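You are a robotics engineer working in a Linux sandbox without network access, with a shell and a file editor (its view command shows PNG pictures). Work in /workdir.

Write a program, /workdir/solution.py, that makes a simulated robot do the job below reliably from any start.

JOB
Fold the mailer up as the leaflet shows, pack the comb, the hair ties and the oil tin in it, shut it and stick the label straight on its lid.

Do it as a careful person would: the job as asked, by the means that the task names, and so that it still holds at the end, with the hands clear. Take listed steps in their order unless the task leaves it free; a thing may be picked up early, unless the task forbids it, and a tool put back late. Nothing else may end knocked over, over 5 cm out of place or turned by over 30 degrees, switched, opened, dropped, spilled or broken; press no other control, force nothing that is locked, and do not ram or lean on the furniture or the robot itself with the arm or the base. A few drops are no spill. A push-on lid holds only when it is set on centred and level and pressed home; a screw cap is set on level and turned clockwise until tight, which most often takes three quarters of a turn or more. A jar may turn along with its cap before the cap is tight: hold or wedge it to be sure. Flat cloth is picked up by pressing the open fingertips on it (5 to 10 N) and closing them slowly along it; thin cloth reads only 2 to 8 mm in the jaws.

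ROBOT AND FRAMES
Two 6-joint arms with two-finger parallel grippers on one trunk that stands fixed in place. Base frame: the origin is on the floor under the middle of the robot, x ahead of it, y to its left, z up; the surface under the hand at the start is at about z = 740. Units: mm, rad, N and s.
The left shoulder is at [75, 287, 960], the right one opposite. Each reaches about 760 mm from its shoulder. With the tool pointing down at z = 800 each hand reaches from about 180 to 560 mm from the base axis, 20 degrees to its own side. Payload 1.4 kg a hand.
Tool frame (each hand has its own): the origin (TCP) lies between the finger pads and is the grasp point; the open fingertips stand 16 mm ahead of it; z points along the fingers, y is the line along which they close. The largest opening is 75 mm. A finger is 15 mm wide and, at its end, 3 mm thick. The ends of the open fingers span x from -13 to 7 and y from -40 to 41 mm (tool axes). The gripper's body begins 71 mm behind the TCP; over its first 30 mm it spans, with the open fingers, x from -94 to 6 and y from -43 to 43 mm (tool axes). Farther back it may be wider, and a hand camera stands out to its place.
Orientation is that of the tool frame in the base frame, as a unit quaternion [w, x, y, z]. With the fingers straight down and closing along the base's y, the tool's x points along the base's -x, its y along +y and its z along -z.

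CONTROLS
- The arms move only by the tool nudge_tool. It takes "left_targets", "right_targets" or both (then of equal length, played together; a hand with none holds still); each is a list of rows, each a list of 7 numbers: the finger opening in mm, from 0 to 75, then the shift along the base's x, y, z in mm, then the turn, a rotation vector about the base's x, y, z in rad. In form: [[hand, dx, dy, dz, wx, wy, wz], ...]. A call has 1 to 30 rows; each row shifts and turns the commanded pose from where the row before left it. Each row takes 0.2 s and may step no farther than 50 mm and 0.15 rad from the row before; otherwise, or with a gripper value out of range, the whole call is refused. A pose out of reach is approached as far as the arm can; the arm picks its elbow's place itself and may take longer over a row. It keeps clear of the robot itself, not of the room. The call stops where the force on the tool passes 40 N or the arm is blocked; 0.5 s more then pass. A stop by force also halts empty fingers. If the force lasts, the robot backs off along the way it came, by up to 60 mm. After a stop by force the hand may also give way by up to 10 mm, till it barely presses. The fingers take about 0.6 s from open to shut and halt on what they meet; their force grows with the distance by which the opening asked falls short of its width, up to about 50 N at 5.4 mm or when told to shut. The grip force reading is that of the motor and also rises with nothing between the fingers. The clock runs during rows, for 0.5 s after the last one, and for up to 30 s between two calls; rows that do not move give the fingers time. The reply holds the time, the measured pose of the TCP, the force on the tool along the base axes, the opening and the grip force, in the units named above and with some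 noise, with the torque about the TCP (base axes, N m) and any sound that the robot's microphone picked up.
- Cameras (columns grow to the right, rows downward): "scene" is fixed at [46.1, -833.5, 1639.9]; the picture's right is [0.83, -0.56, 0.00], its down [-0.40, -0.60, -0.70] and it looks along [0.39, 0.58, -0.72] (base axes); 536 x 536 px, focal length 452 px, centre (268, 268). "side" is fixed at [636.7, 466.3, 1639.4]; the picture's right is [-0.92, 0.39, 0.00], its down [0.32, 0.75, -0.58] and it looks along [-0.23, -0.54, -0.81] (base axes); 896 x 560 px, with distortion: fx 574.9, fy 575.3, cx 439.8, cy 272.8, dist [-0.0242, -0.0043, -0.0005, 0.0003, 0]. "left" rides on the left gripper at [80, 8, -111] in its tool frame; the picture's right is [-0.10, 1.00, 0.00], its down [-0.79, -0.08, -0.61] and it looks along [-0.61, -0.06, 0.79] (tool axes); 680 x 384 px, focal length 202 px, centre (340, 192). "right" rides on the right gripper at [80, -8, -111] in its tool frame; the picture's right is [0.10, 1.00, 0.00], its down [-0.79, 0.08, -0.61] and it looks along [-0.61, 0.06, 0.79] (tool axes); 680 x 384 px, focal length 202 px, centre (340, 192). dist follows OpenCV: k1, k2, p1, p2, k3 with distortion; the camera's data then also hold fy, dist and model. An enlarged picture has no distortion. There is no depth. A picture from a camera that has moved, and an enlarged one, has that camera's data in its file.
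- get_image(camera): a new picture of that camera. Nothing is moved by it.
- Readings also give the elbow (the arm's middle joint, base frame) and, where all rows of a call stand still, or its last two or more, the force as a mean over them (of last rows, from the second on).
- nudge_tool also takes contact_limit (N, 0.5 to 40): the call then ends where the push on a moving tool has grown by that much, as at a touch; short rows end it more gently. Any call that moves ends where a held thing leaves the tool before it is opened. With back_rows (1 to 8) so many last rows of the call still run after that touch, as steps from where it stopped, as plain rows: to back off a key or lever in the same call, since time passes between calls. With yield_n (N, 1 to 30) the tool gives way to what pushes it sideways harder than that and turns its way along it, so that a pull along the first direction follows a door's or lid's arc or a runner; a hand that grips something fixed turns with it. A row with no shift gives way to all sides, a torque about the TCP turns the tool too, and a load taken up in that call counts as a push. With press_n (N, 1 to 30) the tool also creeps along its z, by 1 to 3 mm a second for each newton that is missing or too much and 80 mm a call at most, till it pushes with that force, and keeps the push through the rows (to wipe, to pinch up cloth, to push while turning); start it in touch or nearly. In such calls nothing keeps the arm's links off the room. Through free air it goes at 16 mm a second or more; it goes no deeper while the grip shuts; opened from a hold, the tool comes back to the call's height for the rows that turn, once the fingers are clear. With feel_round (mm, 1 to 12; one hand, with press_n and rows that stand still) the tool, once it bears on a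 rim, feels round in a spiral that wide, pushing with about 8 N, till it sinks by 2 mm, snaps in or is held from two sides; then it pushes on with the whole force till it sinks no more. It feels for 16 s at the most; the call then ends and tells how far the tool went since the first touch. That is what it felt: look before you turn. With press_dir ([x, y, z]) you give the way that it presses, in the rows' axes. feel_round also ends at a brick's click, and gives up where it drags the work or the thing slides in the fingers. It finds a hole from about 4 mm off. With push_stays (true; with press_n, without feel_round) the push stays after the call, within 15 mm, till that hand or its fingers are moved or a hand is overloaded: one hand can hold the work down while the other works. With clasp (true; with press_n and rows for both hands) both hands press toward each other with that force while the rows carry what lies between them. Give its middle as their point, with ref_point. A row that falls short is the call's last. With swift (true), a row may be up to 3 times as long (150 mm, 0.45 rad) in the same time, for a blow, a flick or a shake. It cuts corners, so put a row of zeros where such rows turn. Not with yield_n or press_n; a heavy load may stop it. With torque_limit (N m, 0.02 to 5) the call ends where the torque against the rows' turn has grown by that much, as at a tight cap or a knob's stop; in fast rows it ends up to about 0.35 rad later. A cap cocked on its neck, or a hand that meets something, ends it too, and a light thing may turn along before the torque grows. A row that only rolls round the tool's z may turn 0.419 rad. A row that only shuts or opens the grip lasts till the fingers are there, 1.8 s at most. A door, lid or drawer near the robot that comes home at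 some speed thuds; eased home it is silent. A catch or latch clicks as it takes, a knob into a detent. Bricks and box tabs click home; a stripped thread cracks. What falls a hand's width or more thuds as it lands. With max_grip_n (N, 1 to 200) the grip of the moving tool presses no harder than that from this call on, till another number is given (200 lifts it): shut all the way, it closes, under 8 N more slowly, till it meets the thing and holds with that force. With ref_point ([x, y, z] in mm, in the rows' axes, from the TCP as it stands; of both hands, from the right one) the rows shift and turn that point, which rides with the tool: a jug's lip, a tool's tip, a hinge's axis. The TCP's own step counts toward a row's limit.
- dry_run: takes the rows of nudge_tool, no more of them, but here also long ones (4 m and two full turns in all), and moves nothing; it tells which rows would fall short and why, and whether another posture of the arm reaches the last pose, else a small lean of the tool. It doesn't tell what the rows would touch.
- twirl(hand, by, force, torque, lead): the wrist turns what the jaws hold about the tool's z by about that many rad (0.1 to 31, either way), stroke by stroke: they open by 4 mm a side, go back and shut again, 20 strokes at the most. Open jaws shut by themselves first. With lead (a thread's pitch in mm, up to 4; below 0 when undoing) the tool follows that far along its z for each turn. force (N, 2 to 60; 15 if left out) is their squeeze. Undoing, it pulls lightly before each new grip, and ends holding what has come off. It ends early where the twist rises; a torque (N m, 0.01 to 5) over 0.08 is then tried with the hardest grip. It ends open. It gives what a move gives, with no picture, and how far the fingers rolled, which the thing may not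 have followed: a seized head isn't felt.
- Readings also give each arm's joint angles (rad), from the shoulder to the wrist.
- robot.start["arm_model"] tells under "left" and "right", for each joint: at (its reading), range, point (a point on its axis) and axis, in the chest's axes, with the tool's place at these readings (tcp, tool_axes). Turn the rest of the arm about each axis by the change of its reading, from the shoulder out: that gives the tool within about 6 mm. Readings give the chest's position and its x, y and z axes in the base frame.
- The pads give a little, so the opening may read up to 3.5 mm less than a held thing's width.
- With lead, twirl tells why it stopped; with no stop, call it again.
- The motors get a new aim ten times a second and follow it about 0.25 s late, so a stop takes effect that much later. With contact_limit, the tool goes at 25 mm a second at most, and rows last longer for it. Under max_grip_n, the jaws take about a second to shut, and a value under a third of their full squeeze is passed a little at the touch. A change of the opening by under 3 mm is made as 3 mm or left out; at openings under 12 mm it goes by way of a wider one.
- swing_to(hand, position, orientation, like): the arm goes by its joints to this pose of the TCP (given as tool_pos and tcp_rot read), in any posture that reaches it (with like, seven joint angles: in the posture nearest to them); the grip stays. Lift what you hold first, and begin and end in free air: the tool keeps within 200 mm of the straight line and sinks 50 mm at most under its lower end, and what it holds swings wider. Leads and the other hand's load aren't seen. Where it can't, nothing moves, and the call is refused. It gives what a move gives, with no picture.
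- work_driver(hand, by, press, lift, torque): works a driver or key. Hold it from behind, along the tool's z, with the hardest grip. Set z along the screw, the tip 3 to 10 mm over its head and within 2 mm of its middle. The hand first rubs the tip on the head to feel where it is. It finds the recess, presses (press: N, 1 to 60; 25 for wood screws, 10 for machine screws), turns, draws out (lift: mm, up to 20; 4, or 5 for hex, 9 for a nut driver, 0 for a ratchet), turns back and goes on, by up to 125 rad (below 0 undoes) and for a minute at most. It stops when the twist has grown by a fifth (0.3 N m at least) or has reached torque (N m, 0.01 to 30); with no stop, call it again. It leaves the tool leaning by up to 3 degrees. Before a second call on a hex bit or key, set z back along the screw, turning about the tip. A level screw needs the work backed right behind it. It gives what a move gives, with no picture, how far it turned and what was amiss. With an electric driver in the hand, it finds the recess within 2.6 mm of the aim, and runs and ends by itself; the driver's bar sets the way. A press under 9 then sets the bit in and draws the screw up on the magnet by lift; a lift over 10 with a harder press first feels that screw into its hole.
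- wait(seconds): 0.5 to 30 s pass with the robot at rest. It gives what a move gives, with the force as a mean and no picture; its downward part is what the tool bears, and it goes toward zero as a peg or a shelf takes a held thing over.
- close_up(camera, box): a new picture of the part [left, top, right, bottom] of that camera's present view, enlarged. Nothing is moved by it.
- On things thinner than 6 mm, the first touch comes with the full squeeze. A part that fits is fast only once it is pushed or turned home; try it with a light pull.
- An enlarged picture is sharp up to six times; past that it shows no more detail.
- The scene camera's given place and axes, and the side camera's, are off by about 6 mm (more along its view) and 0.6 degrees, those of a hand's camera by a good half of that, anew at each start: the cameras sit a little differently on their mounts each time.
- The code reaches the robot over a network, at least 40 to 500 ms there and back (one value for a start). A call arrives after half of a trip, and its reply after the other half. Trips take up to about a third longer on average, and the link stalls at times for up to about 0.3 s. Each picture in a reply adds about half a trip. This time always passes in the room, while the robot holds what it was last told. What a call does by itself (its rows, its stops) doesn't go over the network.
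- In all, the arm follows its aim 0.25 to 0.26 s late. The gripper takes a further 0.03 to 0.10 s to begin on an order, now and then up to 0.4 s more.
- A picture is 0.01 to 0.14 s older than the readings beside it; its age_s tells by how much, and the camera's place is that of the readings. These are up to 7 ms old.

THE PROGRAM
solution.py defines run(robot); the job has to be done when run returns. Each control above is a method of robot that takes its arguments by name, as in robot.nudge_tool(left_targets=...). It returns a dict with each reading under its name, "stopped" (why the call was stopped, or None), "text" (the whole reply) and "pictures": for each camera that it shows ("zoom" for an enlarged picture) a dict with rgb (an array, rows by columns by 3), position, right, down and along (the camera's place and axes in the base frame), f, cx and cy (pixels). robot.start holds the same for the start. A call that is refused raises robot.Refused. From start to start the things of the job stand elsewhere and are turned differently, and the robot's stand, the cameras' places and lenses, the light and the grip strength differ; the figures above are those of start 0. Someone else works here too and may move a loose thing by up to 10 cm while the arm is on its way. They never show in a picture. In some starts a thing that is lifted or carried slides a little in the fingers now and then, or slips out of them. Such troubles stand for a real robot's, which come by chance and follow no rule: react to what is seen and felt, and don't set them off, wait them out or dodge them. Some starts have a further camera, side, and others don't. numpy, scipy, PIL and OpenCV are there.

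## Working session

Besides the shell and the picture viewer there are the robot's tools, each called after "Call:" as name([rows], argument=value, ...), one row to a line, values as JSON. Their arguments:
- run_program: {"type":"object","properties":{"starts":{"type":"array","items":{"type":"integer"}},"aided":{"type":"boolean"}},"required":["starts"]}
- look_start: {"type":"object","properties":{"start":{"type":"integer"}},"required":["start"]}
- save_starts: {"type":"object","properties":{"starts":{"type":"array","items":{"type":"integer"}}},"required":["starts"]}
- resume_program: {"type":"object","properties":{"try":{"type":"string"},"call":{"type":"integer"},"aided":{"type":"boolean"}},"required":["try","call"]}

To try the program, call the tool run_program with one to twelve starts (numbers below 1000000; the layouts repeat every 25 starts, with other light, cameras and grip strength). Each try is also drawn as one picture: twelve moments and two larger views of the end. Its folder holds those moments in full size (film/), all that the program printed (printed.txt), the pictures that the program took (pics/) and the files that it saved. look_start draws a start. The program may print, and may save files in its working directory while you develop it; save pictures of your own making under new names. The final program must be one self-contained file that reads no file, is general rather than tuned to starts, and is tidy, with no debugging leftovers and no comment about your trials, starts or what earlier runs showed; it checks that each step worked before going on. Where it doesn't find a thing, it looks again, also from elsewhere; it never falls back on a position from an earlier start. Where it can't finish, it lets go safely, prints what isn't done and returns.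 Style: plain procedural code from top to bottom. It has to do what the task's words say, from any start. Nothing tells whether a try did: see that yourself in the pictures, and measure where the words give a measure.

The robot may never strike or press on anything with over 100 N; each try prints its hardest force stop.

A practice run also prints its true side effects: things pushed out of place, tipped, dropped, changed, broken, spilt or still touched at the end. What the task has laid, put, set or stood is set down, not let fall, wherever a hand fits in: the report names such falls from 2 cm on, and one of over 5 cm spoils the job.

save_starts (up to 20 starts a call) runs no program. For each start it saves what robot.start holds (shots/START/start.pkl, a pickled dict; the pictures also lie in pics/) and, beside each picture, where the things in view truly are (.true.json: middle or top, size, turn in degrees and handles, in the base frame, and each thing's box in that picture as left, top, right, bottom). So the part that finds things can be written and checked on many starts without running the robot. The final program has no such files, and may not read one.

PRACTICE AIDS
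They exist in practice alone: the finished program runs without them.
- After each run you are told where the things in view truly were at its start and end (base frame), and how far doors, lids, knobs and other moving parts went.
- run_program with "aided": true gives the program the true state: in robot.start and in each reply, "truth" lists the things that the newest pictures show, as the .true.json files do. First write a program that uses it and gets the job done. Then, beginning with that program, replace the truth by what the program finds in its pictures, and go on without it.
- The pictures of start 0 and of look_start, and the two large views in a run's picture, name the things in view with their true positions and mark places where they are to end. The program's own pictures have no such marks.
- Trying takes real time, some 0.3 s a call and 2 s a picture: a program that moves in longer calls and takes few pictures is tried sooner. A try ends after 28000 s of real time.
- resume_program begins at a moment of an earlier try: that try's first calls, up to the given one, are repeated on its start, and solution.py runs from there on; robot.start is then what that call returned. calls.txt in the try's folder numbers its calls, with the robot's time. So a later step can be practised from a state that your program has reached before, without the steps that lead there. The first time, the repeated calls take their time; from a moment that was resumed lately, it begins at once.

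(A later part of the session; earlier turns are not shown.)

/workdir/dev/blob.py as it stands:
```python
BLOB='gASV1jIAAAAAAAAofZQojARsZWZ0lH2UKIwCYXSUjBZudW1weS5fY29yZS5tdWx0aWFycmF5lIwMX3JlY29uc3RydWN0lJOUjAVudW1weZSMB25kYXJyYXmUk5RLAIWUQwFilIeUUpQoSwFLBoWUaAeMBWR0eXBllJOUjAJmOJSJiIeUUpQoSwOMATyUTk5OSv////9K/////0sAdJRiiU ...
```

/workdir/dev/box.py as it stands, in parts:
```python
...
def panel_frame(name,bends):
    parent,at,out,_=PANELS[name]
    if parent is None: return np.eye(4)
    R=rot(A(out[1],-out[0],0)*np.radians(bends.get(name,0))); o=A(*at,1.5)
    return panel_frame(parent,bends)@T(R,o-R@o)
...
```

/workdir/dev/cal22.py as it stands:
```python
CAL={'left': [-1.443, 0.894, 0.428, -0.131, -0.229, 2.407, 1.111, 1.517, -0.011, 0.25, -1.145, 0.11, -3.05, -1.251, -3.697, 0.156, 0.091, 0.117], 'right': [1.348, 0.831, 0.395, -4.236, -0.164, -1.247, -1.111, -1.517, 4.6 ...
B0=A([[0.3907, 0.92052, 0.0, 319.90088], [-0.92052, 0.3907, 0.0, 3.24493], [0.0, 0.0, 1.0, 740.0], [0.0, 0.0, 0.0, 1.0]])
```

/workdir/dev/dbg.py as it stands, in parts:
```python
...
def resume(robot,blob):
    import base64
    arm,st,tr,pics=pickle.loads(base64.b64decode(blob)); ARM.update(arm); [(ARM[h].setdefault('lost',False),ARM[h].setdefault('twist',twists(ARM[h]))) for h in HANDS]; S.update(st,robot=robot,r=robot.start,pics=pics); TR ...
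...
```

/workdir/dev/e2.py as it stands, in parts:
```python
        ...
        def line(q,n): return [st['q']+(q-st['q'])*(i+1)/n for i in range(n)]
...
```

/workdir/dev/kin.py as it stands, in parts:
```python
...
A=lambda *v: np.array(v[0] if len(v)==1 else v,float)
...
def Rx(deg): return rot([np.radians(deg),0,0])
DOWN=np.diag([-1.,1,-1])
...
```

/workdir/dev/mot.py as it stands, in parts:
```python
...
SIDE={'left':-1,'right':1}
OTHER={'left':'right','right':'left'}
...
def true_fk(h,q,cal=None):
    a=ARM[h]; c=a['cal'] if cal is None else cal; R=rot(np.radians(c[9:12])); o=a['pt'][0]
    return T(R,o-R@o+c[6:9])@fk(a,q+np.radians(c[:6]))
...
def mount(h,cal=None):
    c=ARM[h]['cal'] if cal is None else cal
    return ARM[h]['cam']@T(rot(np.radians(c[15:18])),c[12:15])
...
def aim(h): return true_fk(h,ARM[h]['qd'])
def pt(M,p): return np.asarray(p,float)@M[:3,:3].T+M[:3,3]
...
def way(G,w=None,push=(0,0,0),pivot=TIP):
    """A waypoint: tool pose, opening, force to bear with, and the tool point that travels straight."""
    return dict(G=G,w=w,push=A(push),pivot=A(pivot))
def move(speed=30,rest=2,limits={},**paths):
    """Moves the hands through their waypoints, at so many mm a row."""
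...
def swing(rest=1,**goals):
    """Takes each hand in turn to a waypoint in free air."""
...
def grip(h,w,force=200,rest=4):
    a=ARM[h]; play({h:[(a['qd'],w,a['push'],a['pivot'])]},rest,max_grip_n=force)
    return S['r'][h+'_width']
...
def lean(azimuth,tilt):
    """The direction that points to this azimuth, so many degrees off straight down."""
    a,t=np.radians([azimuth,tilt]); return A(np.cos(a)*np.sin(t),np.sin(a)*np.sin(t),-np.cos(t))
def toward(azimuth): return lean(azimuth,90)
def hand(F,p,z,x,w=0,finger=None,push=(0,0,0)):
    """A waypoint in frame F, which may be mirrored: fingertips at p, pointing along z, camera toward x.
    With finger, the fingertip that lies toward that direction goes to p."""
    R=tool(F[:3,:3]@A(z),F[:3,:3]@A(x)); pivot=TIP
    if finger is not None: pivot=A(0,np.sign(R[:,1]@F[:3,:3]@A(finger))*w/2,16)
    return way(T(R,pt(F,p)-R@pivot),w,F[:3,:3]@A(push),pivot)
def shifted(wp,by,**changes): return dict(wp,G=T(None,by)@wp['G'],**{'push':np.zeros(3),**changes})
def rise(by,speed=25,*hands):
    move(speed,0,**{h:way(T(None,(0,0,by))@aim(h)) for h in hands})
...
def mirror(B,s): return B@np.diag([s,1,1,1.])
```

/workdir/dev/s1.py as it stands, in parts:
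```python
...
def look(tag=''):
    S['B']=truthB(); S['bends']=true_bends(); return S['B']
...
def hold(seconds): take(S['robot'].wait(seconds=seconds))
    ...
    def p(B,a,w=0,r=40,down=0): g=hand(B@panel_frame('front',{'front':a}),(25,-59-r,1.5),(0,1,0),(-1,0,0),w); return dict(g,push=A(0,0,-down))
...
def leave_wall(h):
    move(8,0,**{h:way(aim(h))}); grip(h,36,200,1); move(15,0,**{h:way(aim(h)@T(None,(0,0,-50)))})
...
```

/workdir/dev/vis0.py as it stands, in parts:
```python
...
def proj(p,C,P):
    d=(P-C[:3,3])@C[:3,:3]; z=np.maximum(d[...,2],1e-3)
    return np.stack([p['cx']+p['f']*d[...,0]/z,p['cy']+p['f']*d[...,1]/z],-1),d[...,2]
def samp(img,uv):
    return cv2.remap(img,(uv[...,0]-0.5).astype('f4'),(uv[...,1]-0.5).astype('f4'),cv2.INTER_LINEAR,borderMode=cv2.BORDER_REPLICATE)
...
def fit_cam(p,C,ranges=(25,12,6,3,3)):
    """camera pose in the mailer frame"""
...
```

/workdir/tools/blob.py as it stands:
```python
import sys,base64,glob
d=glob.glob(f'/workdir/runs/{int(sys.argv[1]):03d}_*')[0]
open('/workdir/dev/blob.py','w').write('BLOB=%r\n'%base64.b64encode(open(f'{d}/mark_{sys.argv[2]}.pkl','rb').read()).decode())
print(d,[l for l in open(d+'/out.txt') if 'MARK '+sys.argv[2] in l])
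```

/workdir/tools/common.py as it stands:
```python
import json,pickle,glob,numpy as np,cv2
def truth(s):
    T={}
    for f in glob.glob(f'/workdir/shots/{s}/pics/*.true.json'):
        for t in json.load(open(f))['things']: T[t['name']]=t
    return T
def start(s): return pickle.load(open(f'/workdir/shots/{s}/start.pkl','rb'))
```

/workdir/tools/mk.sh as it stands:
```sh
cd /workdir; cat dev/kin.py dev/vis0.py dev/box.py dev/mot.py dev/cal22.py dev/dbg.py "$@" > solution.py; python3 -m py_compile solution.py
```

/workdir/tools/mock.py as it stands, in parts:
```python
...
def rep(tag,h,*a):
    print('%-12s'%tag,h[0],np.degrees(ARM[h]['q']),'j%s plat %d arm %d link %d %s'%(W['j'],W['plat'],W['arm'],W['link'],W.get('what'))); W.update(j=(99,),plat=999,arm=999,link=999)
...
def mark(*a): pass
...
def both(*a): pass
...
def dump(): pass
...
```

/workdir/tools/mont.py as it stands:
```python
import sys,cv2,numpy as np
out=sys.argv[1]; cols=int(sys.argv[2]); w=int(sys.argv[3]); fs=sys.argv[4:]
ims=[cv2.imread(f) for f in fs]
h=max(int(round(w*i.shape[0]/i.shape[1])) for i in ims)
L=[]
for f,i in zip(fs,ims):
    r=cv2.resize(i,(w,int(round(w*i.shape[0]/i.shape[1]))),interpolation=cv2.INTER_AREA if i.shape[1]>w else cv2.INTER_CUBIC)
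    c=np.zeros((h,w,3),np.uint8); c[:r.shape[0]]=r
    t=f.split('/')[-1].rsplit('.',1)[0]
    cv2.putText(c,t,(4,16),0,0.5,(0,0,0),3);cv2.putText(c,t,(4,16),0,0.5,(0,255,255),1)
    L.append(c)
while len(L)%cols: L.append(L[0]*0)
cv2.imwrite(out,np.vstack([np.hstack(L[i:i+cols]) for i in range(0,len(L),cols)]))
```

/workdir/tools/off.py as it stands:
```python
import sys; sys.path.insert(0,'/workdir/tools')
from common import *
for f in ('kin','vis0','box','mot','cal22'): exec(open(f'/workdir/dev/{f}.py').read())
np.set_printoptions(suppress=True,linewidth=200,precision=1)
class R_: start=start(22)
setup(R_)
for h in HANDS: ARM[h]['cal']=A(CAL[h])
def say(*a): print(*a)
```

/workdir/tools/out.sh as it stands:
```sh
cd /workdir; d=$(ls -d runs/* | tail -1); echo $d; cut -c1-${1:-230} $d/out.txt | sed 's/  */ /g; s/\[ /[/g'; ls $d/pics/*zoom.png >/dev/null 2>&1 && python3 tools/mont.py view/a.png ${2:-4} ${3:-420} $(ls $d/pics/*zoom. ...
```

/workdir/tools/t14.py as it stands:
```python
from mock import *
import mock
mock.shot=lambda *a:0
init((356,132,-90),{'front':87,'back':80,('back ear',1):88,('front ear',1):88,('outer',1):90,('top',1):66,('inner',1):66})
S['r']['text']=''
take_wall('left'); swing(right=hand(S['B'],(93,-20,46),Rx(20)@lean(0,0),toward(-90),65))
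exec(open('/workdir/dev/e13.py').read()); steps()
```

```bash
cd /workdir
cd tools; python3 - <<'E'
from common import *
import collections
np.set_printoptions(suppress=True,precision=2,linewidth=200)
D=collections.defaultdict(list)
for s in range(25):
    T=truth(s); m=T['mailer']; 
    ax=[np.array(t['axis'][:2]) for t in T.values() if 'axis' in t]
    # refine yaw from pivots
    c=np.array(m['centre'][:2]); y=np.radians(m['yaw']); R=np.array([[np.cos(y),np.sin(y)],[-np.sin(y),np.cos(y)]])
    for n,t in T.items():
        if 'pivot' in t:
            sg=-1 if 'left' in n else 1; k=n.replace('left ','').replace('right ','')
            v=[R@(np.array(t[q][:2])-c) for q in('pivot','centre')]+[R@(np.array(t['handles'][0][:2])-c) if 'handles' in t else np.zeros(2)]
            D[k].append(np.concatenate([x*(sg,1) for x in v]))
for k,v in D.items(): print(k,len(v),np.mean(v,0),np.std(v,0).max().round(2))
E
cd ..; for d in runs/0*; do n=$(ls $d/pics/*_left.png $d/pics/*_right.png 2>/dev/null | wc -l); z=$(ls $d/pics/*zoom.png 2>/dev/null | wc -l); echo -n "$d $n/$z; "; done; cat dev/e3.py; grep -n "def calibrate" -A32 dev/mot_old.py; grep -n "def seen_q" -A10 dev/mot_old.py
```

```text
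mailer back wall 23 [ 0.08 58.93  0.11 91.66  0.    0.  ] 0.71
mailer front ear 40 [ 95.04 -92.18 121.29 -90.12 141.98 -86.13] 0.84
mailer inner wall 29 [170.14   0.27 202.13   0.35 226.44   0.32] 1.24
mailer wall top 38 [163.34   0.17 166.93   0.24   0.     0.  ] 0.94
mailer outer wall 44 [ 98.32  -0.06 131.01   0.06   0.     0.  ] 0.81
mailer front wall 19 [ -0.01 -58.98   0.08 -91.26   0.     0.  ] 0.76
mailer back ear 34 [ 94.85  92.3  121.22  90.19 141.76  86.25] 0.87
mailer lid 6 [ -0.1  123.87  -0.29 181.51   0.     0.  ] 0.98
mailer lid wing 12 [ 87.14 179.91 111.18 182.21 135.02 193.91] 1.22
mailer tuck flap 4 [ -0.2  238.61  -0.41 267.64   0.01 288.61] 1.72
runs/003_start11 2/7; runs/004_start11 2/8; runs/005_start22 2/10; runs/006_start22 24/0; runs/007_start22 2/0; runs/008_start22 34/5; runs/009_start22 2/9; runs/010_start22 6/5; runs/011_start22 2/0; runs/011_start6 2/0; runs/012_start22 2/1; runs/013_start22 2/7; runs/014_start22 2/0; runs/015_start22 2/6; runs/016_start22 2/1; runs/017_start22 2/5; runs/018_start22 2/6; runs/019_start22 2/0; runs/020_start22 4/0; runs/021_start22 2/2; runs/022_start22 0/7; runs/023_start22 0/1; runs/024_start22 0/4; runs/025_start22 0/8; runs/026_start22 0/8; runs/027_start22 0/8; runs/028_start22 0/6; runs/029_start22 0/2; runs/030_start22 0/2; runs/031_start22 0/2; runs/032_start22 2/0; runs/033_start22 0/0; runs/034_start22 2/2; runs/035_start22 2/0; runs/036_start22 2/0; runs/037_start22 2/2; runs/038_start22 0/2; runs/039_start22 0/2; runs/040_start22 0/0; runs/041_start22 0/8; runs/042_start22 0/2; runs/043_start22 0/2; runs/044_start22 0/0; runs/045_start22 0/0; runs/046_start22 0/4; runs/047_start22 0/2; runs/048_start22 0/4; runs/049_start22 0/2; runs/050_start22 4/2; runs/051_start22 1/2; runs/052_start22 0/3; runs/053_start22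 0/2; def run(robot):
    setup(robot)
    park={'left':T(DOWN,(300,420,980)),'right':T(DOWN,(260,-420,980))}
    move(left=park['left'])
    for h,s in(('right',-1),('left',1)):
        for R,p in [(DOWN,(400,0,900)),(DOWN,(400,0,820)),(DOWN,(400,0,900)),(Rz(-45*s)@DOWN,(350,-30*s,860)),(Rz(-90*s)@DOWN,(330,-60*s,860)),(Rz(-130*s)@DOWN,(400,-60*s,840)),(Rz(-45*s)@DOWN,(350,-30*s,860)),
                    (Ry(-30)@DOWN,(420,0,830)),(Rz(-60*s)@Ry(-40)@DOWN,(350,30*s,820)),(Rx(-40*s)@DOWN,(350,0,830)),(Rz(-60*s)@Rx(30*s)@DOWN,(350,0,860)),(Rz(30*s)@DOWN,(380,100*s,860)),(Rz(60*s)@DOWN,(330,130*s,860)),(Rz(-20*s)@Ry(-20)@DOWN,(480,70*s,880)),(Rz(-90*s)@DOWN,(330,180*s,860)),(Rz(-90*s)@Ry(-40)@DOWN,(400,160*s,840))]:
            G=T(R,p); move(rest=5,**{h:G}); M=here(h)
            say(h,M[:3,3]-G[:3,3],np.degrees(ARM[h]['q']-ARM[h]['qd'])); shot(h,tag='cal')
        move(**{h:park[h]})
    move(left=T(Rz(-90)@Ry(-45)@DOWN,(350,130,1000)),right=T(DOWN,(350,-100,960)),rest=4)
    for w in (75,0):
        grip(right=w)
        shot('left',(230,20,480,260),'g')
    move(right=T(Rz(90)@DOWN,(350,-60,960)),rest=4)
    for w in (0,75):
        grip(right=w)
        shot('left',(230,20,480,260),'g')
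    shot('right',(250,130,430,260),'g')
    dump()
26:def calibrate(views,B):
27-    from scipy.optimize import least_squares
28-    prior=np.r_[[2.5]*6,5,5,5,.7,.7,.7,3,3,3,.35,.35,.35]
29-    def res(x):
30-        Bx=B@T(Rz(x[2]),(x[0],x[1],0)); cal=dict(left=x[3:21],right=x[21:]); out=[x[3:]/np.r_[prior,prior]]
31-        for h,q,C in views:
32-            a=true_fk(h,q,cal[h]); b=Bx@C@np.linalg.inv(mount(h,cal[h]))
33-            out.append(np.r_[(a[:3,3]-b[:3,3])/0.8,np.degrees(rvec(a[:3,:3]@b[:3,:3].T))/0.2])
34-        return np.concatenate(out)
35-    r=least_squares(res,np.r_[0,0,0,ARM['left']['cal'],ARM['right']['cal']],loss='soft_l1',f_scale=2); x=r.x
36-    ARM['left']['cal'],ARM['right']['cal']=x[3:21],x[21:]
37-    say('cal',x[:3],x[3:21],x[21:],np.sqrt(np.mean(r.fun[36:]**2)))
38-    return B@T(Rz(x[2]),(x[0],x[1],0))
39-def trim(*hs,tol=1.2,n=3):
40-    for _ in range(n):
41-        bad=[h for h in hs if gap(here(h),aim(h))[0]>tol]
42-        if not bad: return
43-        for h in bad:
44-            a=ARM[h]; e=a['qd']-a['q']; big=np.abs(e)>np.radians([0.08,0.1,0.1,0.2,0.25,0.4])
45-            same=e*a['lead']>0
46-            a['extra']=np.where(big,np.where(same,a['extra']+0.8*e,0),a['extra']); a['lead']=np.where(big,np.sign(e),a['lead'])
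47-        play({h:[ARM[h]['qd']] for h in bad},2)
48-def tool(z,x):
49-    z=unit(z); x=unit(A(x)-z*(z@A(x))); return A([x,np.cross(z,x),z]).T
50-def tip(R,p,at=(0,0,16)): return T(R,A(p)-R@A(at))
51-def angles():
52-    return {t['name'][7:]:t['now'] for t in S['r'].get('truth',[]) if 'now' in t and abs(t['now'])>0}
53-def true_ik(h,G,q):
54-    a=ARM[h]
55-    for _ in range(2):
56-        q,e=ik(a,G@np.linalg.inv(true_fk(h,q))@fk(a,q),q,0.04)
57-    return q,e
58-def here(h): return true_fk(h,ARM[h]['q'])
23:def seen_q(h,p):
24-    a=ARM[h]
25-    return ik(a,cam_T(p)@np.linalg.inv(a['cam']),a['q'],-0.1)[0]-PLAY*a['lead']
26-def calibrate(views,B):
27-    from scipy.optimize import least_squares
28-    prior=np.r_[[2.5]*6,5,5,5,.7,.7,.7,3,3,3,.35,.35,.35]
29-    def res(x):
30-        Bx=B@T(Rz(x[2]),(x[0],x[1],0)); cal=dict(left=x[3:21],right=x[21:]); out=[x[3:]/np.r_[prior,prior]]
31-        for h,q,C in views:
32-            a=true_fk(h,q,cal[h]); b=Bx@C@np.linalg.inv(mount(h,cal[h]))
33-            out.append(np.r_[(a[:3,3]-b[:3,3])/0.8,np.degrees(rvec(a[:3,:3]@b[:3,:3].T))/0.2])
```

```bash
cd /workdir/tools; cat > t15.py <<'E'
exec(open('/workdir/tools/off.py').read())
L=pickle.load(open('/workdir/runs/008_start22/log.pkl','rb'))
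acc=0;wt=0; k=10
xs=np.arange(70,250,1/k); ys=np.arange(70,-70,-1/k); X,Y=np.meshgrid(xs,ys)
ims=[]
for e in L:
    if e['tag']!='cal': continue
    h=e['cam']; p=e['p']; q=A(e['r'][h+'_joint angles'])[J]
    C=np.linalg.inv(B0)@true_fk(h,q)@mount(h)
    C,n,med,_,_=fit_cam(p,C,(6,3,3))
    for s in (1,-1):
        P=np.stack([X*s,Y,np.full_like(X,3)],-1); uv,z=proj(p,C,P)
        d=np.linalg.norm(C[:3,3]-(91*s,0,3)); u0,_=proj(p,C,A(91.*s,0,3)); u1,_=proj(p,C,A(238.*s,0,3))
        if 0<u0[0]<680 and 0<u0[1]<250 : print(h,s,n,round(med,2),C[:3,3],round(d)); ims.append((d,samp(p['rgb'],uv)))
ims.sort(key=lambda t:t[0])
out=[]
for d,im in ims[:4]:
    im=np.ascontiguousarray(im[...,::-1])
    for x in (88,90,92,94,98.3,234,238): cv2.line(im,(int((x-70)*k),620),(int((x-70)*k),780),(255,0,0),1)
    out.append(cv2.resize(im,None,fx=.5,fy=.5,interpolation=cv2.INTER_AREA))
cv2.imwrite('/workdir/view/b.png',np.vstack([np.hstack(out[:2]),np.hstack(out[2:4])]))
E
python3 t15.py
```

```text
right 1 233 0.24 [  1.8   2.  265.4] 277
right 1 188 0.25 [  1.9   1.  181.7] 200
right 1 237 0.26 [  2.2   2.9 252.9] 265
right -1 178 0.26 [ 12.  -26.9 216.1] 238
right -1 156 0.19 [ 10.5  10.9 223.1] 243
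right 1 144 0.18 [ 32.3 127.9 208.3] 249
right -1 144 0.18 [ 32.3 127.9 208.3] 272
right -1 184 0.26 [ 12.2 -27.  216.2] 238
right -1 233 0.19 [116.7 -77.5 115.1] 248
right 1 177 0.19 [ 44.3 -71.7 165.1] 183
right -1 177 0.19 [ 44.3 -71.7 165.1] 223
right 1 176 0.19 [ 11.5 -62.  210.2] 230
right -1 176 0.19 [ 11.5 -62.  210.2] 239
right 1 207 0.25 [ 55.  -33.5 223.4] 226
right 1 196 0.18 [ 43.8 -58.3 227.1] 236
right 1 260 0.21 [237.8 -74.9 226.6] 278
right 1 305 0.18 [296.1 -19.9 137.1] 246
right -1 305 0.18 [296.1 -19.9 137.1] 410
left 1 248 0.27 [ -2.8   2.8 272.3] 285
left 1 221 0.37 [ -1.2   3.3 189.6] 208
left 1 248 0.29 [ -1.4   3.6 265. ] 278
left 1 204 0.24 [-39.4  -8.8 226.1] 259
left 1 163 0.18 [-20.6  27.9 229.4] 254
left 1 174 0.27 [ 43.6 134.3 213.1] 254
left -1 174 0.27 [ 43.6 134.3 213.1] 283
left 1 195 0.25 [-40.9  -8.9 225.1] 258
left 1 205 0.2 [-13.9 -19.8 142.5] 176
left 1 190 0.13 [-154.8   25.5  110.4] 269
left 1 216 0.27 [-90.2 -15.4 174.4] 250
left -1 216 0.27 [-90.2 -15.4 174.4] 172
left 1 212 0.14 [-66.5 -31.6 214. ] 265
left -1 212 0.14 [-66.5 -31.6 214. ] 215
left -1 219 0.26 [-61.3  19.6 229.6] 229
left -1 227 0.32 [-67.8  -0.9 231.3] 229
left 1 180 0.26 [-84.4  94.3 217.6] 293
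left -1 222 0.35 [-246.8  114.   232.3] 300
left 1 319 0.23 [-250.   189.9  132.1] 411
left -1 319 0.23 [-250.   189.9  132.1] 279
```

View /workdir/view/b.png

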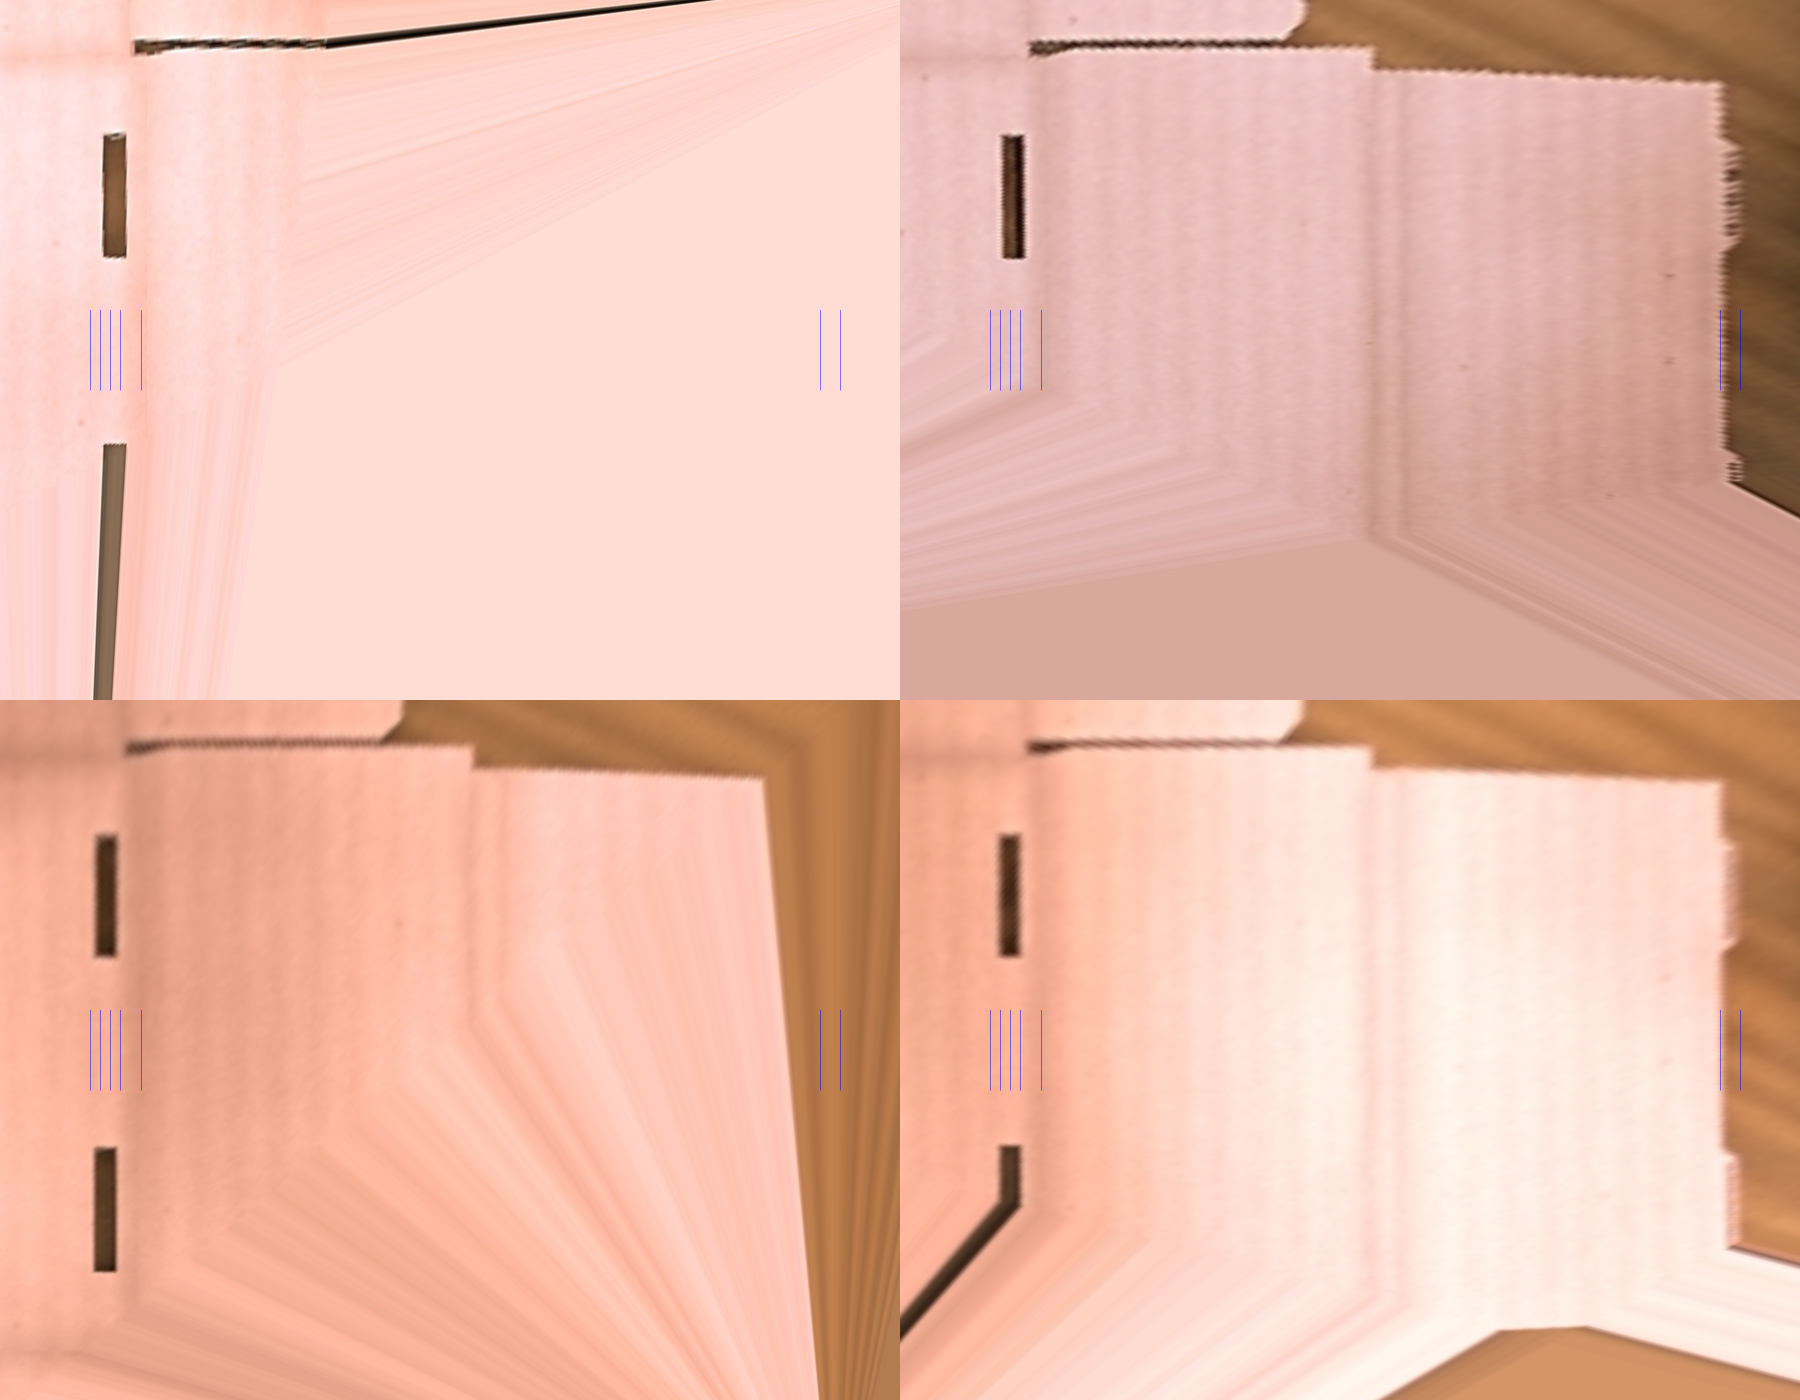

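```bash
cd /workdir; python3 tools/blob.py 51 Lr
cat > dev/e13.py <<'E'
def steps():
    h='right'; o=OTHER[h]; F=mirror(S['B'],SIDE[h]); R=Rx(20)
    def top(z,f=0,x=86): return hand(F,(x,-10,z),Rx(15)@lean(180,58),toward(-90),0,push=(-0.15*f,0,-f))
    def inner(b,f=0,down=0,tilt=None):
        M=panel_frame(('inner',1),{('outer',1):90,('top',1):b/2,('inner',1):b/2})
        return hand(F,pt(M,(218,18,-2.5)),Rx(28)@lean(0,tilt or np.interp(b,(135,160),(50,42))),toward(-90),0,push=M[:3,2]*f-(0,0,down))
    leave_wall(o); rep('left wall',h); F=mirror(look(),SIDE[h])
    swing(**{o:shifted(inner(125),-F[:3,0]*40+(0,0,50))}); move(10,1,**{o:[inner(118),inner(136,1,1)]}); rep('in',o)
    G=aim(h); move(8,0,**{h:[way(G,75)]}); move(15,0,**{h:[way(T(None,F[:3,0]*5+(0,0,45))@G,75),top(95,0,100)]}); rep('away',h)
    move(8,2,**{h:top(76)}); rep('over',h); move(3,2,**{h:top(70,3)}); rep('on',h); mark('N')
    move(3,2,**{h:top(69,6)}); rep('on',h)
    for b in (150,165,172,178,183): move(4,2,**{o:inner(b,2)}); rep('push %d'%b,o)
    for f in (10,15,20,26): move(3,2,**{h:top(68,f)}); rep('press %d'%f,h)
    for f in (5,9,13): move(4,2,**{o:inner(183,f)}); rep('again %d'%f,o)
    for b in (178,174,170): move(4,2,**{o:inner(b,0)}); rep('back %d'%b,o)
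    move(8,1,**{o:[inner(150),inner(115),shifted(inner(115),(0,0,70))]}); rep('off',o); move(8,1,**{h:[top(70),top(110)]}); rep('off',h)
    both(); mark('G')
def run(robot):
    resume(robot,BLOB); steps(); dump()
E
cd tools; python3 t14.py | head -29; cd ..; tools/mk.sh dev/blob.py dev/s1.py dev/e13.py
```

```text
/workdir/runs/051_start22 ['162/440 MARK Lr\n']
wall         l [ 22.   8. 142.  21.  70. -71.] j(21, 'l', 4) plat 86 arm 363 link 49 cam/('front ear', -1)
left wall    r [ 52.  39.  92.  39. 105.  53.] j(19, 'r', 4) plat 44 arm 38 link 49 cam/('front ear', -1)
in           l [ 16.  34. 138. -32.  48.  37.] j(35, 'l', 3) plat 59 arm 8 link 5 motor/lid
away         r [ 28.  31. 128. -22.  48.  55.] j(41, 'r', 4) plat 44 arm 5 link 56 body/('wing', 1)
over         r [ 30.  36. 127. -27.  49.  56.] j(46, 'r', 5) plat 70 arm 39 link 46 body/('wing', 1)
on           r [ 30.  37. 127. -28.  49.  56.] j(47, 'r', 5) plat 69 arm 36 link 45 body/('wing', 1)
on           r [ 30.  37. 127. -28.  49.  56.] j(47, 'r', 5) plat 69 arm 36 link 45 body/('wing', 1)
push 150     l [ 19.  33. 138. -32.  55.  38.] j(37, 'l', 3) plat 70 arm 31 link 7 motor/lid
push 165     l [ 23.  33. 137. -32.  60.  39.] j(37, 'l', 3) plat 68 arm 20 link 13 motor/lid
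push 172     l [ 24.  34. 137. -32.  60.  40.] j(38, 'l', 3) plat 68 arm 17 link 17 motor/lid
push 178     l [ 24.  35. 136. -33.  61.  41.] j(39, 'l', 3) plat 68 arm 14 link 17 motor/lid
push 183     l [ 25.  35. 136. -33.  61.  41.] j(39, 'l', 3) plat 68 arm 11 link 17 motor/lid
press 10     r [ 30.  37. 127. -28.  49.  56.] j(47, 'r', 5) plat 69 arm 11 link 45 body/('wing', 1)
press 15     r [ 30.  37. 127. -28.  49.  56.] j(47, 'r', 5) plat 69 arm 11 link 45 body/('wing', 1)
press 20     r [ 30.  37. 127. -28.  49.  56.] j(47, 'r', 5) plat 69 arm 11 link 45 body/('wing', 1)
press 26     r [ 30.  37. 127. -28.  49.  56.] j(47, 'r', 5) plat 69 arm 11 link 45 body/('wing', 1)
again 5      l [ 25.  35. 136. -33.  61.  41.] j(39, 'l', 3) plat 68 arm 11 link 17 motor/lid
again 9      l [ 25.  35. 136. -33.  61.  41.] j(39, 'l', 3) plat 68 arm 11 link 17 motor/lid
again 13     l [ 25.  35. 136. -33.  61.  41.] j(39, 'l', 3) plat 68 arm 11 link 17 motor/lid
back 178     l [ 24.  35. 136. -33.  61.  41.] j(39, 'l', 3) plat 68 arm 11 link 17 motor/lid
back 174     l [ 24.  34. 137. -33.  61.  40.] j(38, 'l', 3) plat 68 arm 15 link 17 motor/lid
back 170     l [ 23.  34. 137. -32.  60.  40.] j(38, 'l', 3) plat 68 arm 17 link 17 motor/lid
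off          l [ 14.  15. 135. -10.  47.  35.] j(37, 'l', 3) plat 69 arm 21 link 6 motor/flap
off          r [ 30.  29. 126. -20.  49.  56.] j(47, 'r', 5) plat 69 arm 38 link 45 body/('wing', 1)
```

Call:
resume_program(try="051_start22", call=162, aided=true)

```text
start 22: the program ran to its end; ended at 494 s after 29 calls; force stops 0; side effects: none; picture: runs/054_start22/film.png
truly, at the start (base frame, mm): mailer middle [313.0, -4.0, 741.0], turned -68.0 degrees; comb middle [619.0, 320.0, 748.0], turned 14.0 degrees; mailer inside top [317.0, -2.0, 743.0], turned -68.0 degrees; hair ties middle [435.0, 397.0, 748.0], turned 43.0 degrees; oil tin middle [360.0, 240.0, 749.0], turned -49.0 degrees; label middle [412.0, -304.0, 815.0], turned -96.0 degrees; mailer front wall middle [228.0, -37.0, 741.0], turned to 0.0 degrees (shut 90.0, open 0.0); mailer left inner wall middle [239.0, 184.0, 741.0], turned to 0.0 degrees (shut 90.0, open 0.0); mailer left back ear middle [352.0, 142.0, 741.0], turned to 0.0 degrees (shut 90.0, open 0.0); mailer left wall top middle [252.0, 152.0, 741.0], turned to 0.0 degrees (shut 90.0, open 0.0); mailer right front ear middle [274.0, -149.0, 741.0], turned to -0.0 degrees (shut 90.0, open 0.0); mailer left outer wall middle [265.0, 118.0, 741.0], turned to -0.0 degrees (shut 90.0, open 0.0); mailer left front ear middle [185.0, 76.0, 741.0], turned to -0.0 degrees (shut 90.0, open 0.0); mailer right outer wall middle [362.0, -125.0, 741.0], turned to -0.0 degrees (shut 90.0, open 0.0); mailer left lid wing middle [442.0, 167.0, 741.0], turned to 0.0 degrees (shut 90.0, open 0.0); mailer back wall middle [399.0, 30.0, 741.0], turned to -0.0 degrees (shut 90.0, open 0.0)
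truly, at the end (base frame, mm): mailer middle [375.0, 119.0, 741.0], turned -97.0 degrees; comb middle [494.0, 479.0, 748.0], turned 19.0 degrees; mailer inside top [379.0, 119.0, 743.0], turned -97.0 degrees; hair ties middle [332.0, 512.0, 748.0], turned 29.0 degrees; oil tin middle [222.0, 462.0, 749.0], turned -8.0 degrees; label middle [412.0, -304.0, 815.0], turned -96.0 degrees; mailer right inner wall middle [363.0, 11.0, 812.0], turned to 62.9 degrees (shut 90.0, open 0.0); mailer lid middle [454.0, 110.0, 862.0], turned to -1.4 degrees (shut 90.0, open 0.0); mailer right wall top middle [359.0, -18.0, 796.0], turned to 41.7 degrees (shut 90.0, open 0.0); mailer right front ear middle [330.0, 28.0, 774.0], turned to 88.1 degrees (shut 90.0, open 0.0); mailer right outer wall middle [362.0, 2.0, 767.0], turned to 51.7 degrees (shut 90.0, open 0.0); mailer right back ear middle [402.0, 19.0, 776.0], turned to 86.0 degrees (shut 90.0, open 0.0); mailer right lid wing middle [442.0, 0.0, 863.0], turned to -1.0 degrees (shut 90.0, open 0.0); mailer back wall middle [439.0, 112.0, 774.0], turned to 80.9 degrees (shut 90.0, open 0.0); mailer front wall middle [315.0, 126.0, 774.0], turned to 87.1 degrees (shut 90.0, open 0.0); mailer tuck flap middle [470.0, 109.0, 947.0], turned to 0.0 degrees (shut 90.0, open 0.0)
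truly, parts that move: mailer front wall turns from 90 (shut) to 0 (open) degrees: 0 at the start, 0 to 88.7 on the way, 87.1 at the end; mailer left inner wall turns from 90 (shut) to 0 (open) degrees: 0 at the start, 0 to 0 on the way, 0 at the end; mailer left back ear turns from 90 (shut) to 0 (open) degrees: 0 at the start, -9.5 to 0 on the way, -9.5 at the end; mailer left wall top turns from 90 (shut) to 0 (open) degrees: 0 at the start, 0 to 0 on the way, 0 at the end; mailer right front ear turns from 90 (shut) to 0 (open) degrees: -0 at the start, -0 to 90.1 on the way, 88.1 at the end; mailer left outer wall turns from 90 (shut) to 0 (open) degrees: -0 at the start, -0 to 0.7 on the way, 0.6 at the end; mailer left front ear turns from 90 (shut) to 0 (open) degrees: -0 at the start, -9.9 to -0 on the way, -9.9 at the end; mailer right outer wall turns from 90 (shut) to 0 (open) degrees: -0 at the start, -0 to 90.4 on the way, 51.7 at the end
```

```bash
cd /workdir; tools/out.sh 260 4 420
```

```text
runs/054_start22
165/444 left wall r [93 -20 45] e [8 0 -4] F [0 0 4] w 65.5 0 o [2 6 1] B [2 0 0] bw=78 fw=88 lfe=-10 low=0.6 rbe=93 rfe=90 riw=70 row=90 rwt=60
167/454 in l [56 14 35] e [1 -4 -2] F [-2 -3 3] w 0.0 44 o [9 0 -9] B [5 10 -5] bw=78 fw=88 lbe=-10 rbe=89 rfe=89 riw=76 row=88 rwt=58
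169/458 away r [106 -11 83] e [6 -1 -12] F [0 0 1] w 0.0 41 o [0 -3 -3] B [6 11 -5] bw=78 fw=88 lbe=-10 rbe=89 rfe=89 riw=75 row=88 rwt=58
170/460 over r [86 -10 75] e [0 0 -1] F [1 -2 2] w 0.0 41 o [1 -2 -2] B [6 11 -5] bw=78 fw=88 lbe=-10 rbe=89 rfe=89 riw=75 row=88 rwt=58
171/462 on r [87 -10 68] e [1 0 -2] F [2 -2 5] w 0.0 42 o [0 -2 -3] B [6 11 -5] bw=78 fw=88 lbe=-10 rbe=90 rfe=89 riw=75 row=88 rwt=58
171/462 MARK N
172/463 on r [86 -10 66] e [0 0 -3] F [3 -2 8] w 0.0 41 o [1 -2 -3] B [6 11 -5] bw=78 fw=88 lbe=-10 rbe=92 rfe=89 riw=75 row=89 rwt=58
173/465 push 150 l [65 15 28] e [1 -3 -1] F [-3 2 0] w 0.0 44 o [0 0 -2] B [6 11 -5] bw=78 fw=88 lbe=-10 rbe=92 rfe=90 riw=89 row=90 rwt=55
174/467 push 165 l [74 15 23] e [-1 -3 1] F [-5 -2 3] w 0.0 44 o [0 0 -2] B [6 11 -5] bw=79 fw=87 lbe=-10 rbe=89 rfe=89 riw=102 row=89 rwt=53
175/468 push 172 l [82 16 21] e [1 -2 1] F [-4 -2 2] w 0.0 44 o [0 1 -5] B [14 12 -6] bw=79 fw=87 lbe=-10 rbe=89 rfe=89 riw=104 row=89 rwt=52
176/470 push 178 l [85 16 20] e [-1 -2 1] F [-6 -3 3] w 0.0 44 o [0 1 -5] B [14 12 -6] bw=80 fw=87 lbe=-10 rbe=89 rfe=90 riw=106 row=89 rwt=53
177/471 push 183 l [89 16 18] e [-1 -2 0] F [-6 -3 3] w 0.0 44 o [0 2 -5] B [14 13 -6] bw=80 fw=87 lbe=-10 rbe=89 rfe=90 riw=108 row=89 rwt=54
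178/473 press 10 r [86 -8 63] e [0 2 -5] F [3 -2 11] w 0.0 41 o [-1 -2 -1] B [14 13 -6] bw=80 fw=87 rbe=89 rfe=90 riw=108 row=89 rwt=56
179/474 press 15 r [86 -9 61] e [0 1 -7] F [3 -3 16] w 0.0 41 o [0 -2 -1] B [14 13 -6] bw=81 fw=87 rbe=90 rfe=90 riw=106 row=90 rwt=58
180/476 press 20 r [86 -9 59] e [0 1 -9] F [4 0 20] w 0.0 41 o [-1 -2 -2] B [14 13 -6] bw=81 fw=87 rbe=91 rfe=90 riw=104 rlw=-2.1 row=90 rwt=61
181/477 press 26 r [88 -11 53] e [2 -1 -15] F [5 -2 26] w 0.0 41 o [-1 -2 -2] B [14 13 -6] bw=81 fw=87 rbe=92 rfe=90 riw=100 rlw=-2.9 row=90 rwt=64
182/479 again 5 l [92 16 18] e [3 -2 -1] F [-5 -2 1] w 0.0 44 o [2 -1 -15] B [15 13 -6] bw=82 fw=87 rbe=92 rfe=90 riw=100 rlw=-4 row=90 rwt=67
183/480 again 9 l [98 15 20] e [8 -3 2] F [-6 -3 1] w 0.0 44 o [2 -1 -15] B [15 14 -6] bw=82 fw=87 rbe=92 rfe=90 riw=103 rlw=-5 row=90 rwt=70
184/482 again 13 l [100 14 21] e [10 -4 2] F [-9 -3 -1] w 0.0 43 o [2 -1 -15] B [15 14 -6] bw=82 fw=87 lid=-2.3 rbe=92 rfe=90 riw=103 rlw=-5 row=90 rwt=71
185/484 back 178 l [90 16 20] e [4 -2 1] F [1 1 -2] w 0.0 44 o [2 -1 -15] B [15 14 -6] bw=82 fw=87 lid=-2.4 rbe=92 rfe=90 riw=102 rlw=-5 row=90 rwt=71
186/485 back 174 l [86 16 20] e [3 -2 0] F [1 1 -2] w 0.0 44 o [2 -1 -16] B [15 14 -6] bw=82 fw=87 lid=-2.4 rbe=92 rfe=90 riw=102 rlw=-5 row=90 rwt=71
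187/486 back 170 l [83 17 21] e [4 -1 1] F [1 2 -3] w 0.0 44 o [2 -1 -16] B [15 14 -6] bw=82 fw=87 lbe=-10 lid=-2.4 rbe=92 rfe=90 riw=101 rlw=-6 row=90 rwt=72
188/490 off l [48 21 125] e [0 3 1] F [1 0 -1] w 0.0 44 o [2 -1 -16] B [14 14 -6] bw=83 fw=87 lid=-2.6 rbe=92 rfe=90 riw=100 rlw=-6 row=90 rwt=72
189/494 off r [85 -5 110] e [-1 5 0] F [0 -1 -2] w 0.0 41 o [0 2 1] B [13 15 -6] bw=81 fw=87 rbe=86 rfe=88 riw=63 row=52 rwt=42
191/494 MARK G
```

```bash
cd /workdir
python3 tools/blob.py 53 M
cat > dev/e13.py <<'E'
def steps():
    h='right'; o=OTHER[h]; F=mirror(look(),SIDE[h]); R=Rx(20)
    def f(w,z,down=4): return hand(F,(100,-20,z),R@lean(0,0),R@toward(-90),w,(1,0,0),(0,0,-down))
    move(5,1,**{h:f(45,48,0)}); rep('a',h)
    for w,z in ((32,48),(29,41),(26,34),(23,28),(20,23),(17,19),(14,15),(14,12)): move(2,1,**{h:f(w,z)}); rep('w%d z%d'%(w,z),h)
    move(1,3,dict(max_grip_n=4),**{h:dict(f(10,8),w=0)}); rep('light',h)
    grip(h,14,200,2); rep('14',h); grip(h,0,200,4); rep('squeezed',h)
    move(3,1,**{h:f(10,14,0)}); grip(h,30,200,2); rep('open',h); hold(3); rep('open',h); grip(h,75,200,2); rise(90,15,h); rep('off',h); hold(8); rep('later',h)
    both(); mark('G')
def run(robot):
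    resume(robot,BLOB); steps(); dump()
E
tools/mk.sh dev/blob.py dev/s1.py dev/e13.py
```

```text
/workdir/runs/053_start22 ['169/457 MARK M\n']
```

Call:
resume_program(try="053_start22", call=169, aided=true)

```text
start 22: the program ran to its end; ended at 498 s after 21 calls; force stops 0; side effects: kit box left dust is still touched; picture: runs/055_start22/film.png
truly, at the start (base frame, mm): mailer middle [313.0, -4.0, 741.0], turned -68.0 degrees; comb middle [619.0, 320.0, 748.0], turned 14.0 degrees; mailer inside top [317.0, -2.0, 743.0], turned -68.0 degrees; hair ties middle [435.0, 397.0, 748.0], turned 43.0 degrees; oil tin middle [360.0, 240.0, 749.0], turned -49.0 degrees; label middle [412.0, -304.0, 815.0], turned -96.0 degrees; mailer front wall middle [228.0, -37.0, 741.0], turned to 0.0 degrees (shut 90.0, open 0.0); mailer left inner wall middle [239.0, 184.0, 741.0], turned to 0.0 degrees (shut 90.0, open 0.0); mailer left back ear middle [352.0, 142.0, 741.0], turned to 0.0 degrees (shut 90.0, open 0.0); mailer left wall top middle [252.0, 152.0, 741.0], turned to 0.0 degrees (shut 90.0, open 0.0); mailer right front ear middle [274.0, -149.0, 741.0], turned to -0.0 degrees (shut 90.0, open 0.0); mailer left outer wall middle [265.0, 118.0, 741.0], turned to -0.0 degrees (shut 90.0, open 0.0); mailer left front ear middle [185.0, 76.0, 741.0], turned to -0.0 degrees (shut 90.0, open 0.0); mailer right outer wall middle [362.0, -125.0, 741.0], turned to -0.0 degrees (shut 90.0, open 0.0); mailer left lid wing middle [442.0, 167.0, 741.0], turned to 0.0 degrees (shut 90.0, open 0.0); mailer back wall middle [399.0, 30.0, 741.0], turned to -0.0 degrees (shut 90.0, open 0.0)
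truly, at the end (base frame, mm): mailer middle [358.0, 133.0, 741.0], turned -89.0 degrees; comb middle [494.0, 479.0, 748.0], turned 19.0 degrees; mailer inside top [362.0, 133.0, 743.0], turned -89.0 degrees; hair ties middle [332.0, 512.0, 748.0], turned 29.0 degrees; oil tin middle [222.0, 462.0, 749.0], turned -8.0 degrees; label middle [412.0, -304.0, 815.0], turned -96.0 degrees; mailer left lid wing middle [411.0, 244.0, 864.0], turned to 9.4 degrees (shut 90.0, open 0.0); mailer right wall top middle [360.0, 38.0, 807.0], turned to 75.5 degrees (shut 90.0, open 0.0); mailer right lid wing middle [418.0, 22.0, 864.0], turned to 1.0 degrees (shut 90.0, open 0.0); mailer right front ear middle [325.0, 37.0, 774.0], turned to 89.5 degrees (shut 90.0, open 0.0); mailer right inner wall middle [359.0, 41.0, 776.0], turned to 103.7 degrees (shut 90.0, open 0.0); mailer right outer wall middle [360.0, 34.0, 774.0], turned to 89.7 degrees (shut 90.0, open 0.0); mailer right back ear middle [392.0, 38.0, 773.0], turned to 89.5 degrees (shut 90.0, open 0.0); mailer left back ear middle [420.0, 255.0, 773.0], turned to -9.5 degrees (shut 90.0, open 0.0); mailer lid middle [417.0, 134.0, 864.0], turned to 1.3 degrees (shut 90.0, open 0.0); mailer front wall middle [298.0, 132.0, 774.0], turned to 87.0 degrees (shut 90.0, open 0.0)
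truly, parts that move: mailer front wall turns from 90 (shut) to 0 (open) degrees: 0 at the start, 0 to 88.7 on the way, 87 at the end; mailer left inner wall turns from 90 (shut) to 0 (open) degrees: 0 at the start, 0 to 0 on the way, 0 at the end; mailer left back ear turns from 90 (shut) to 0 (open) degrees: 0 at the start, -9.5 to 0 on the way, -9.5 at the end; mailer left wall top turns from 90 (shut) to 0 (open) degrees: 0 at the start, 0 to 0 on the way, 0 at the end; mailer right front ear turns from 90 (shut) to 0 (open) degrees: -0 at the start, -0 to 89.6 on the way, 89.5 at the end; mailer left outer wall turns from 90 (shut) to 0 (open) degrees: -0 at the start, -0 to 0.7 on the way, 0.6 at the end; mailer left front ear turns from 90 (shut) to 0 (open) degrees: -0 at the start, -9.9 to -0 on the way, -9.9 at the end; mailer right outer wall turns from 90 (shut) to 0 (open) degrees: -0 at the start, -0 to 90 on the way, 89.7 at the end
```

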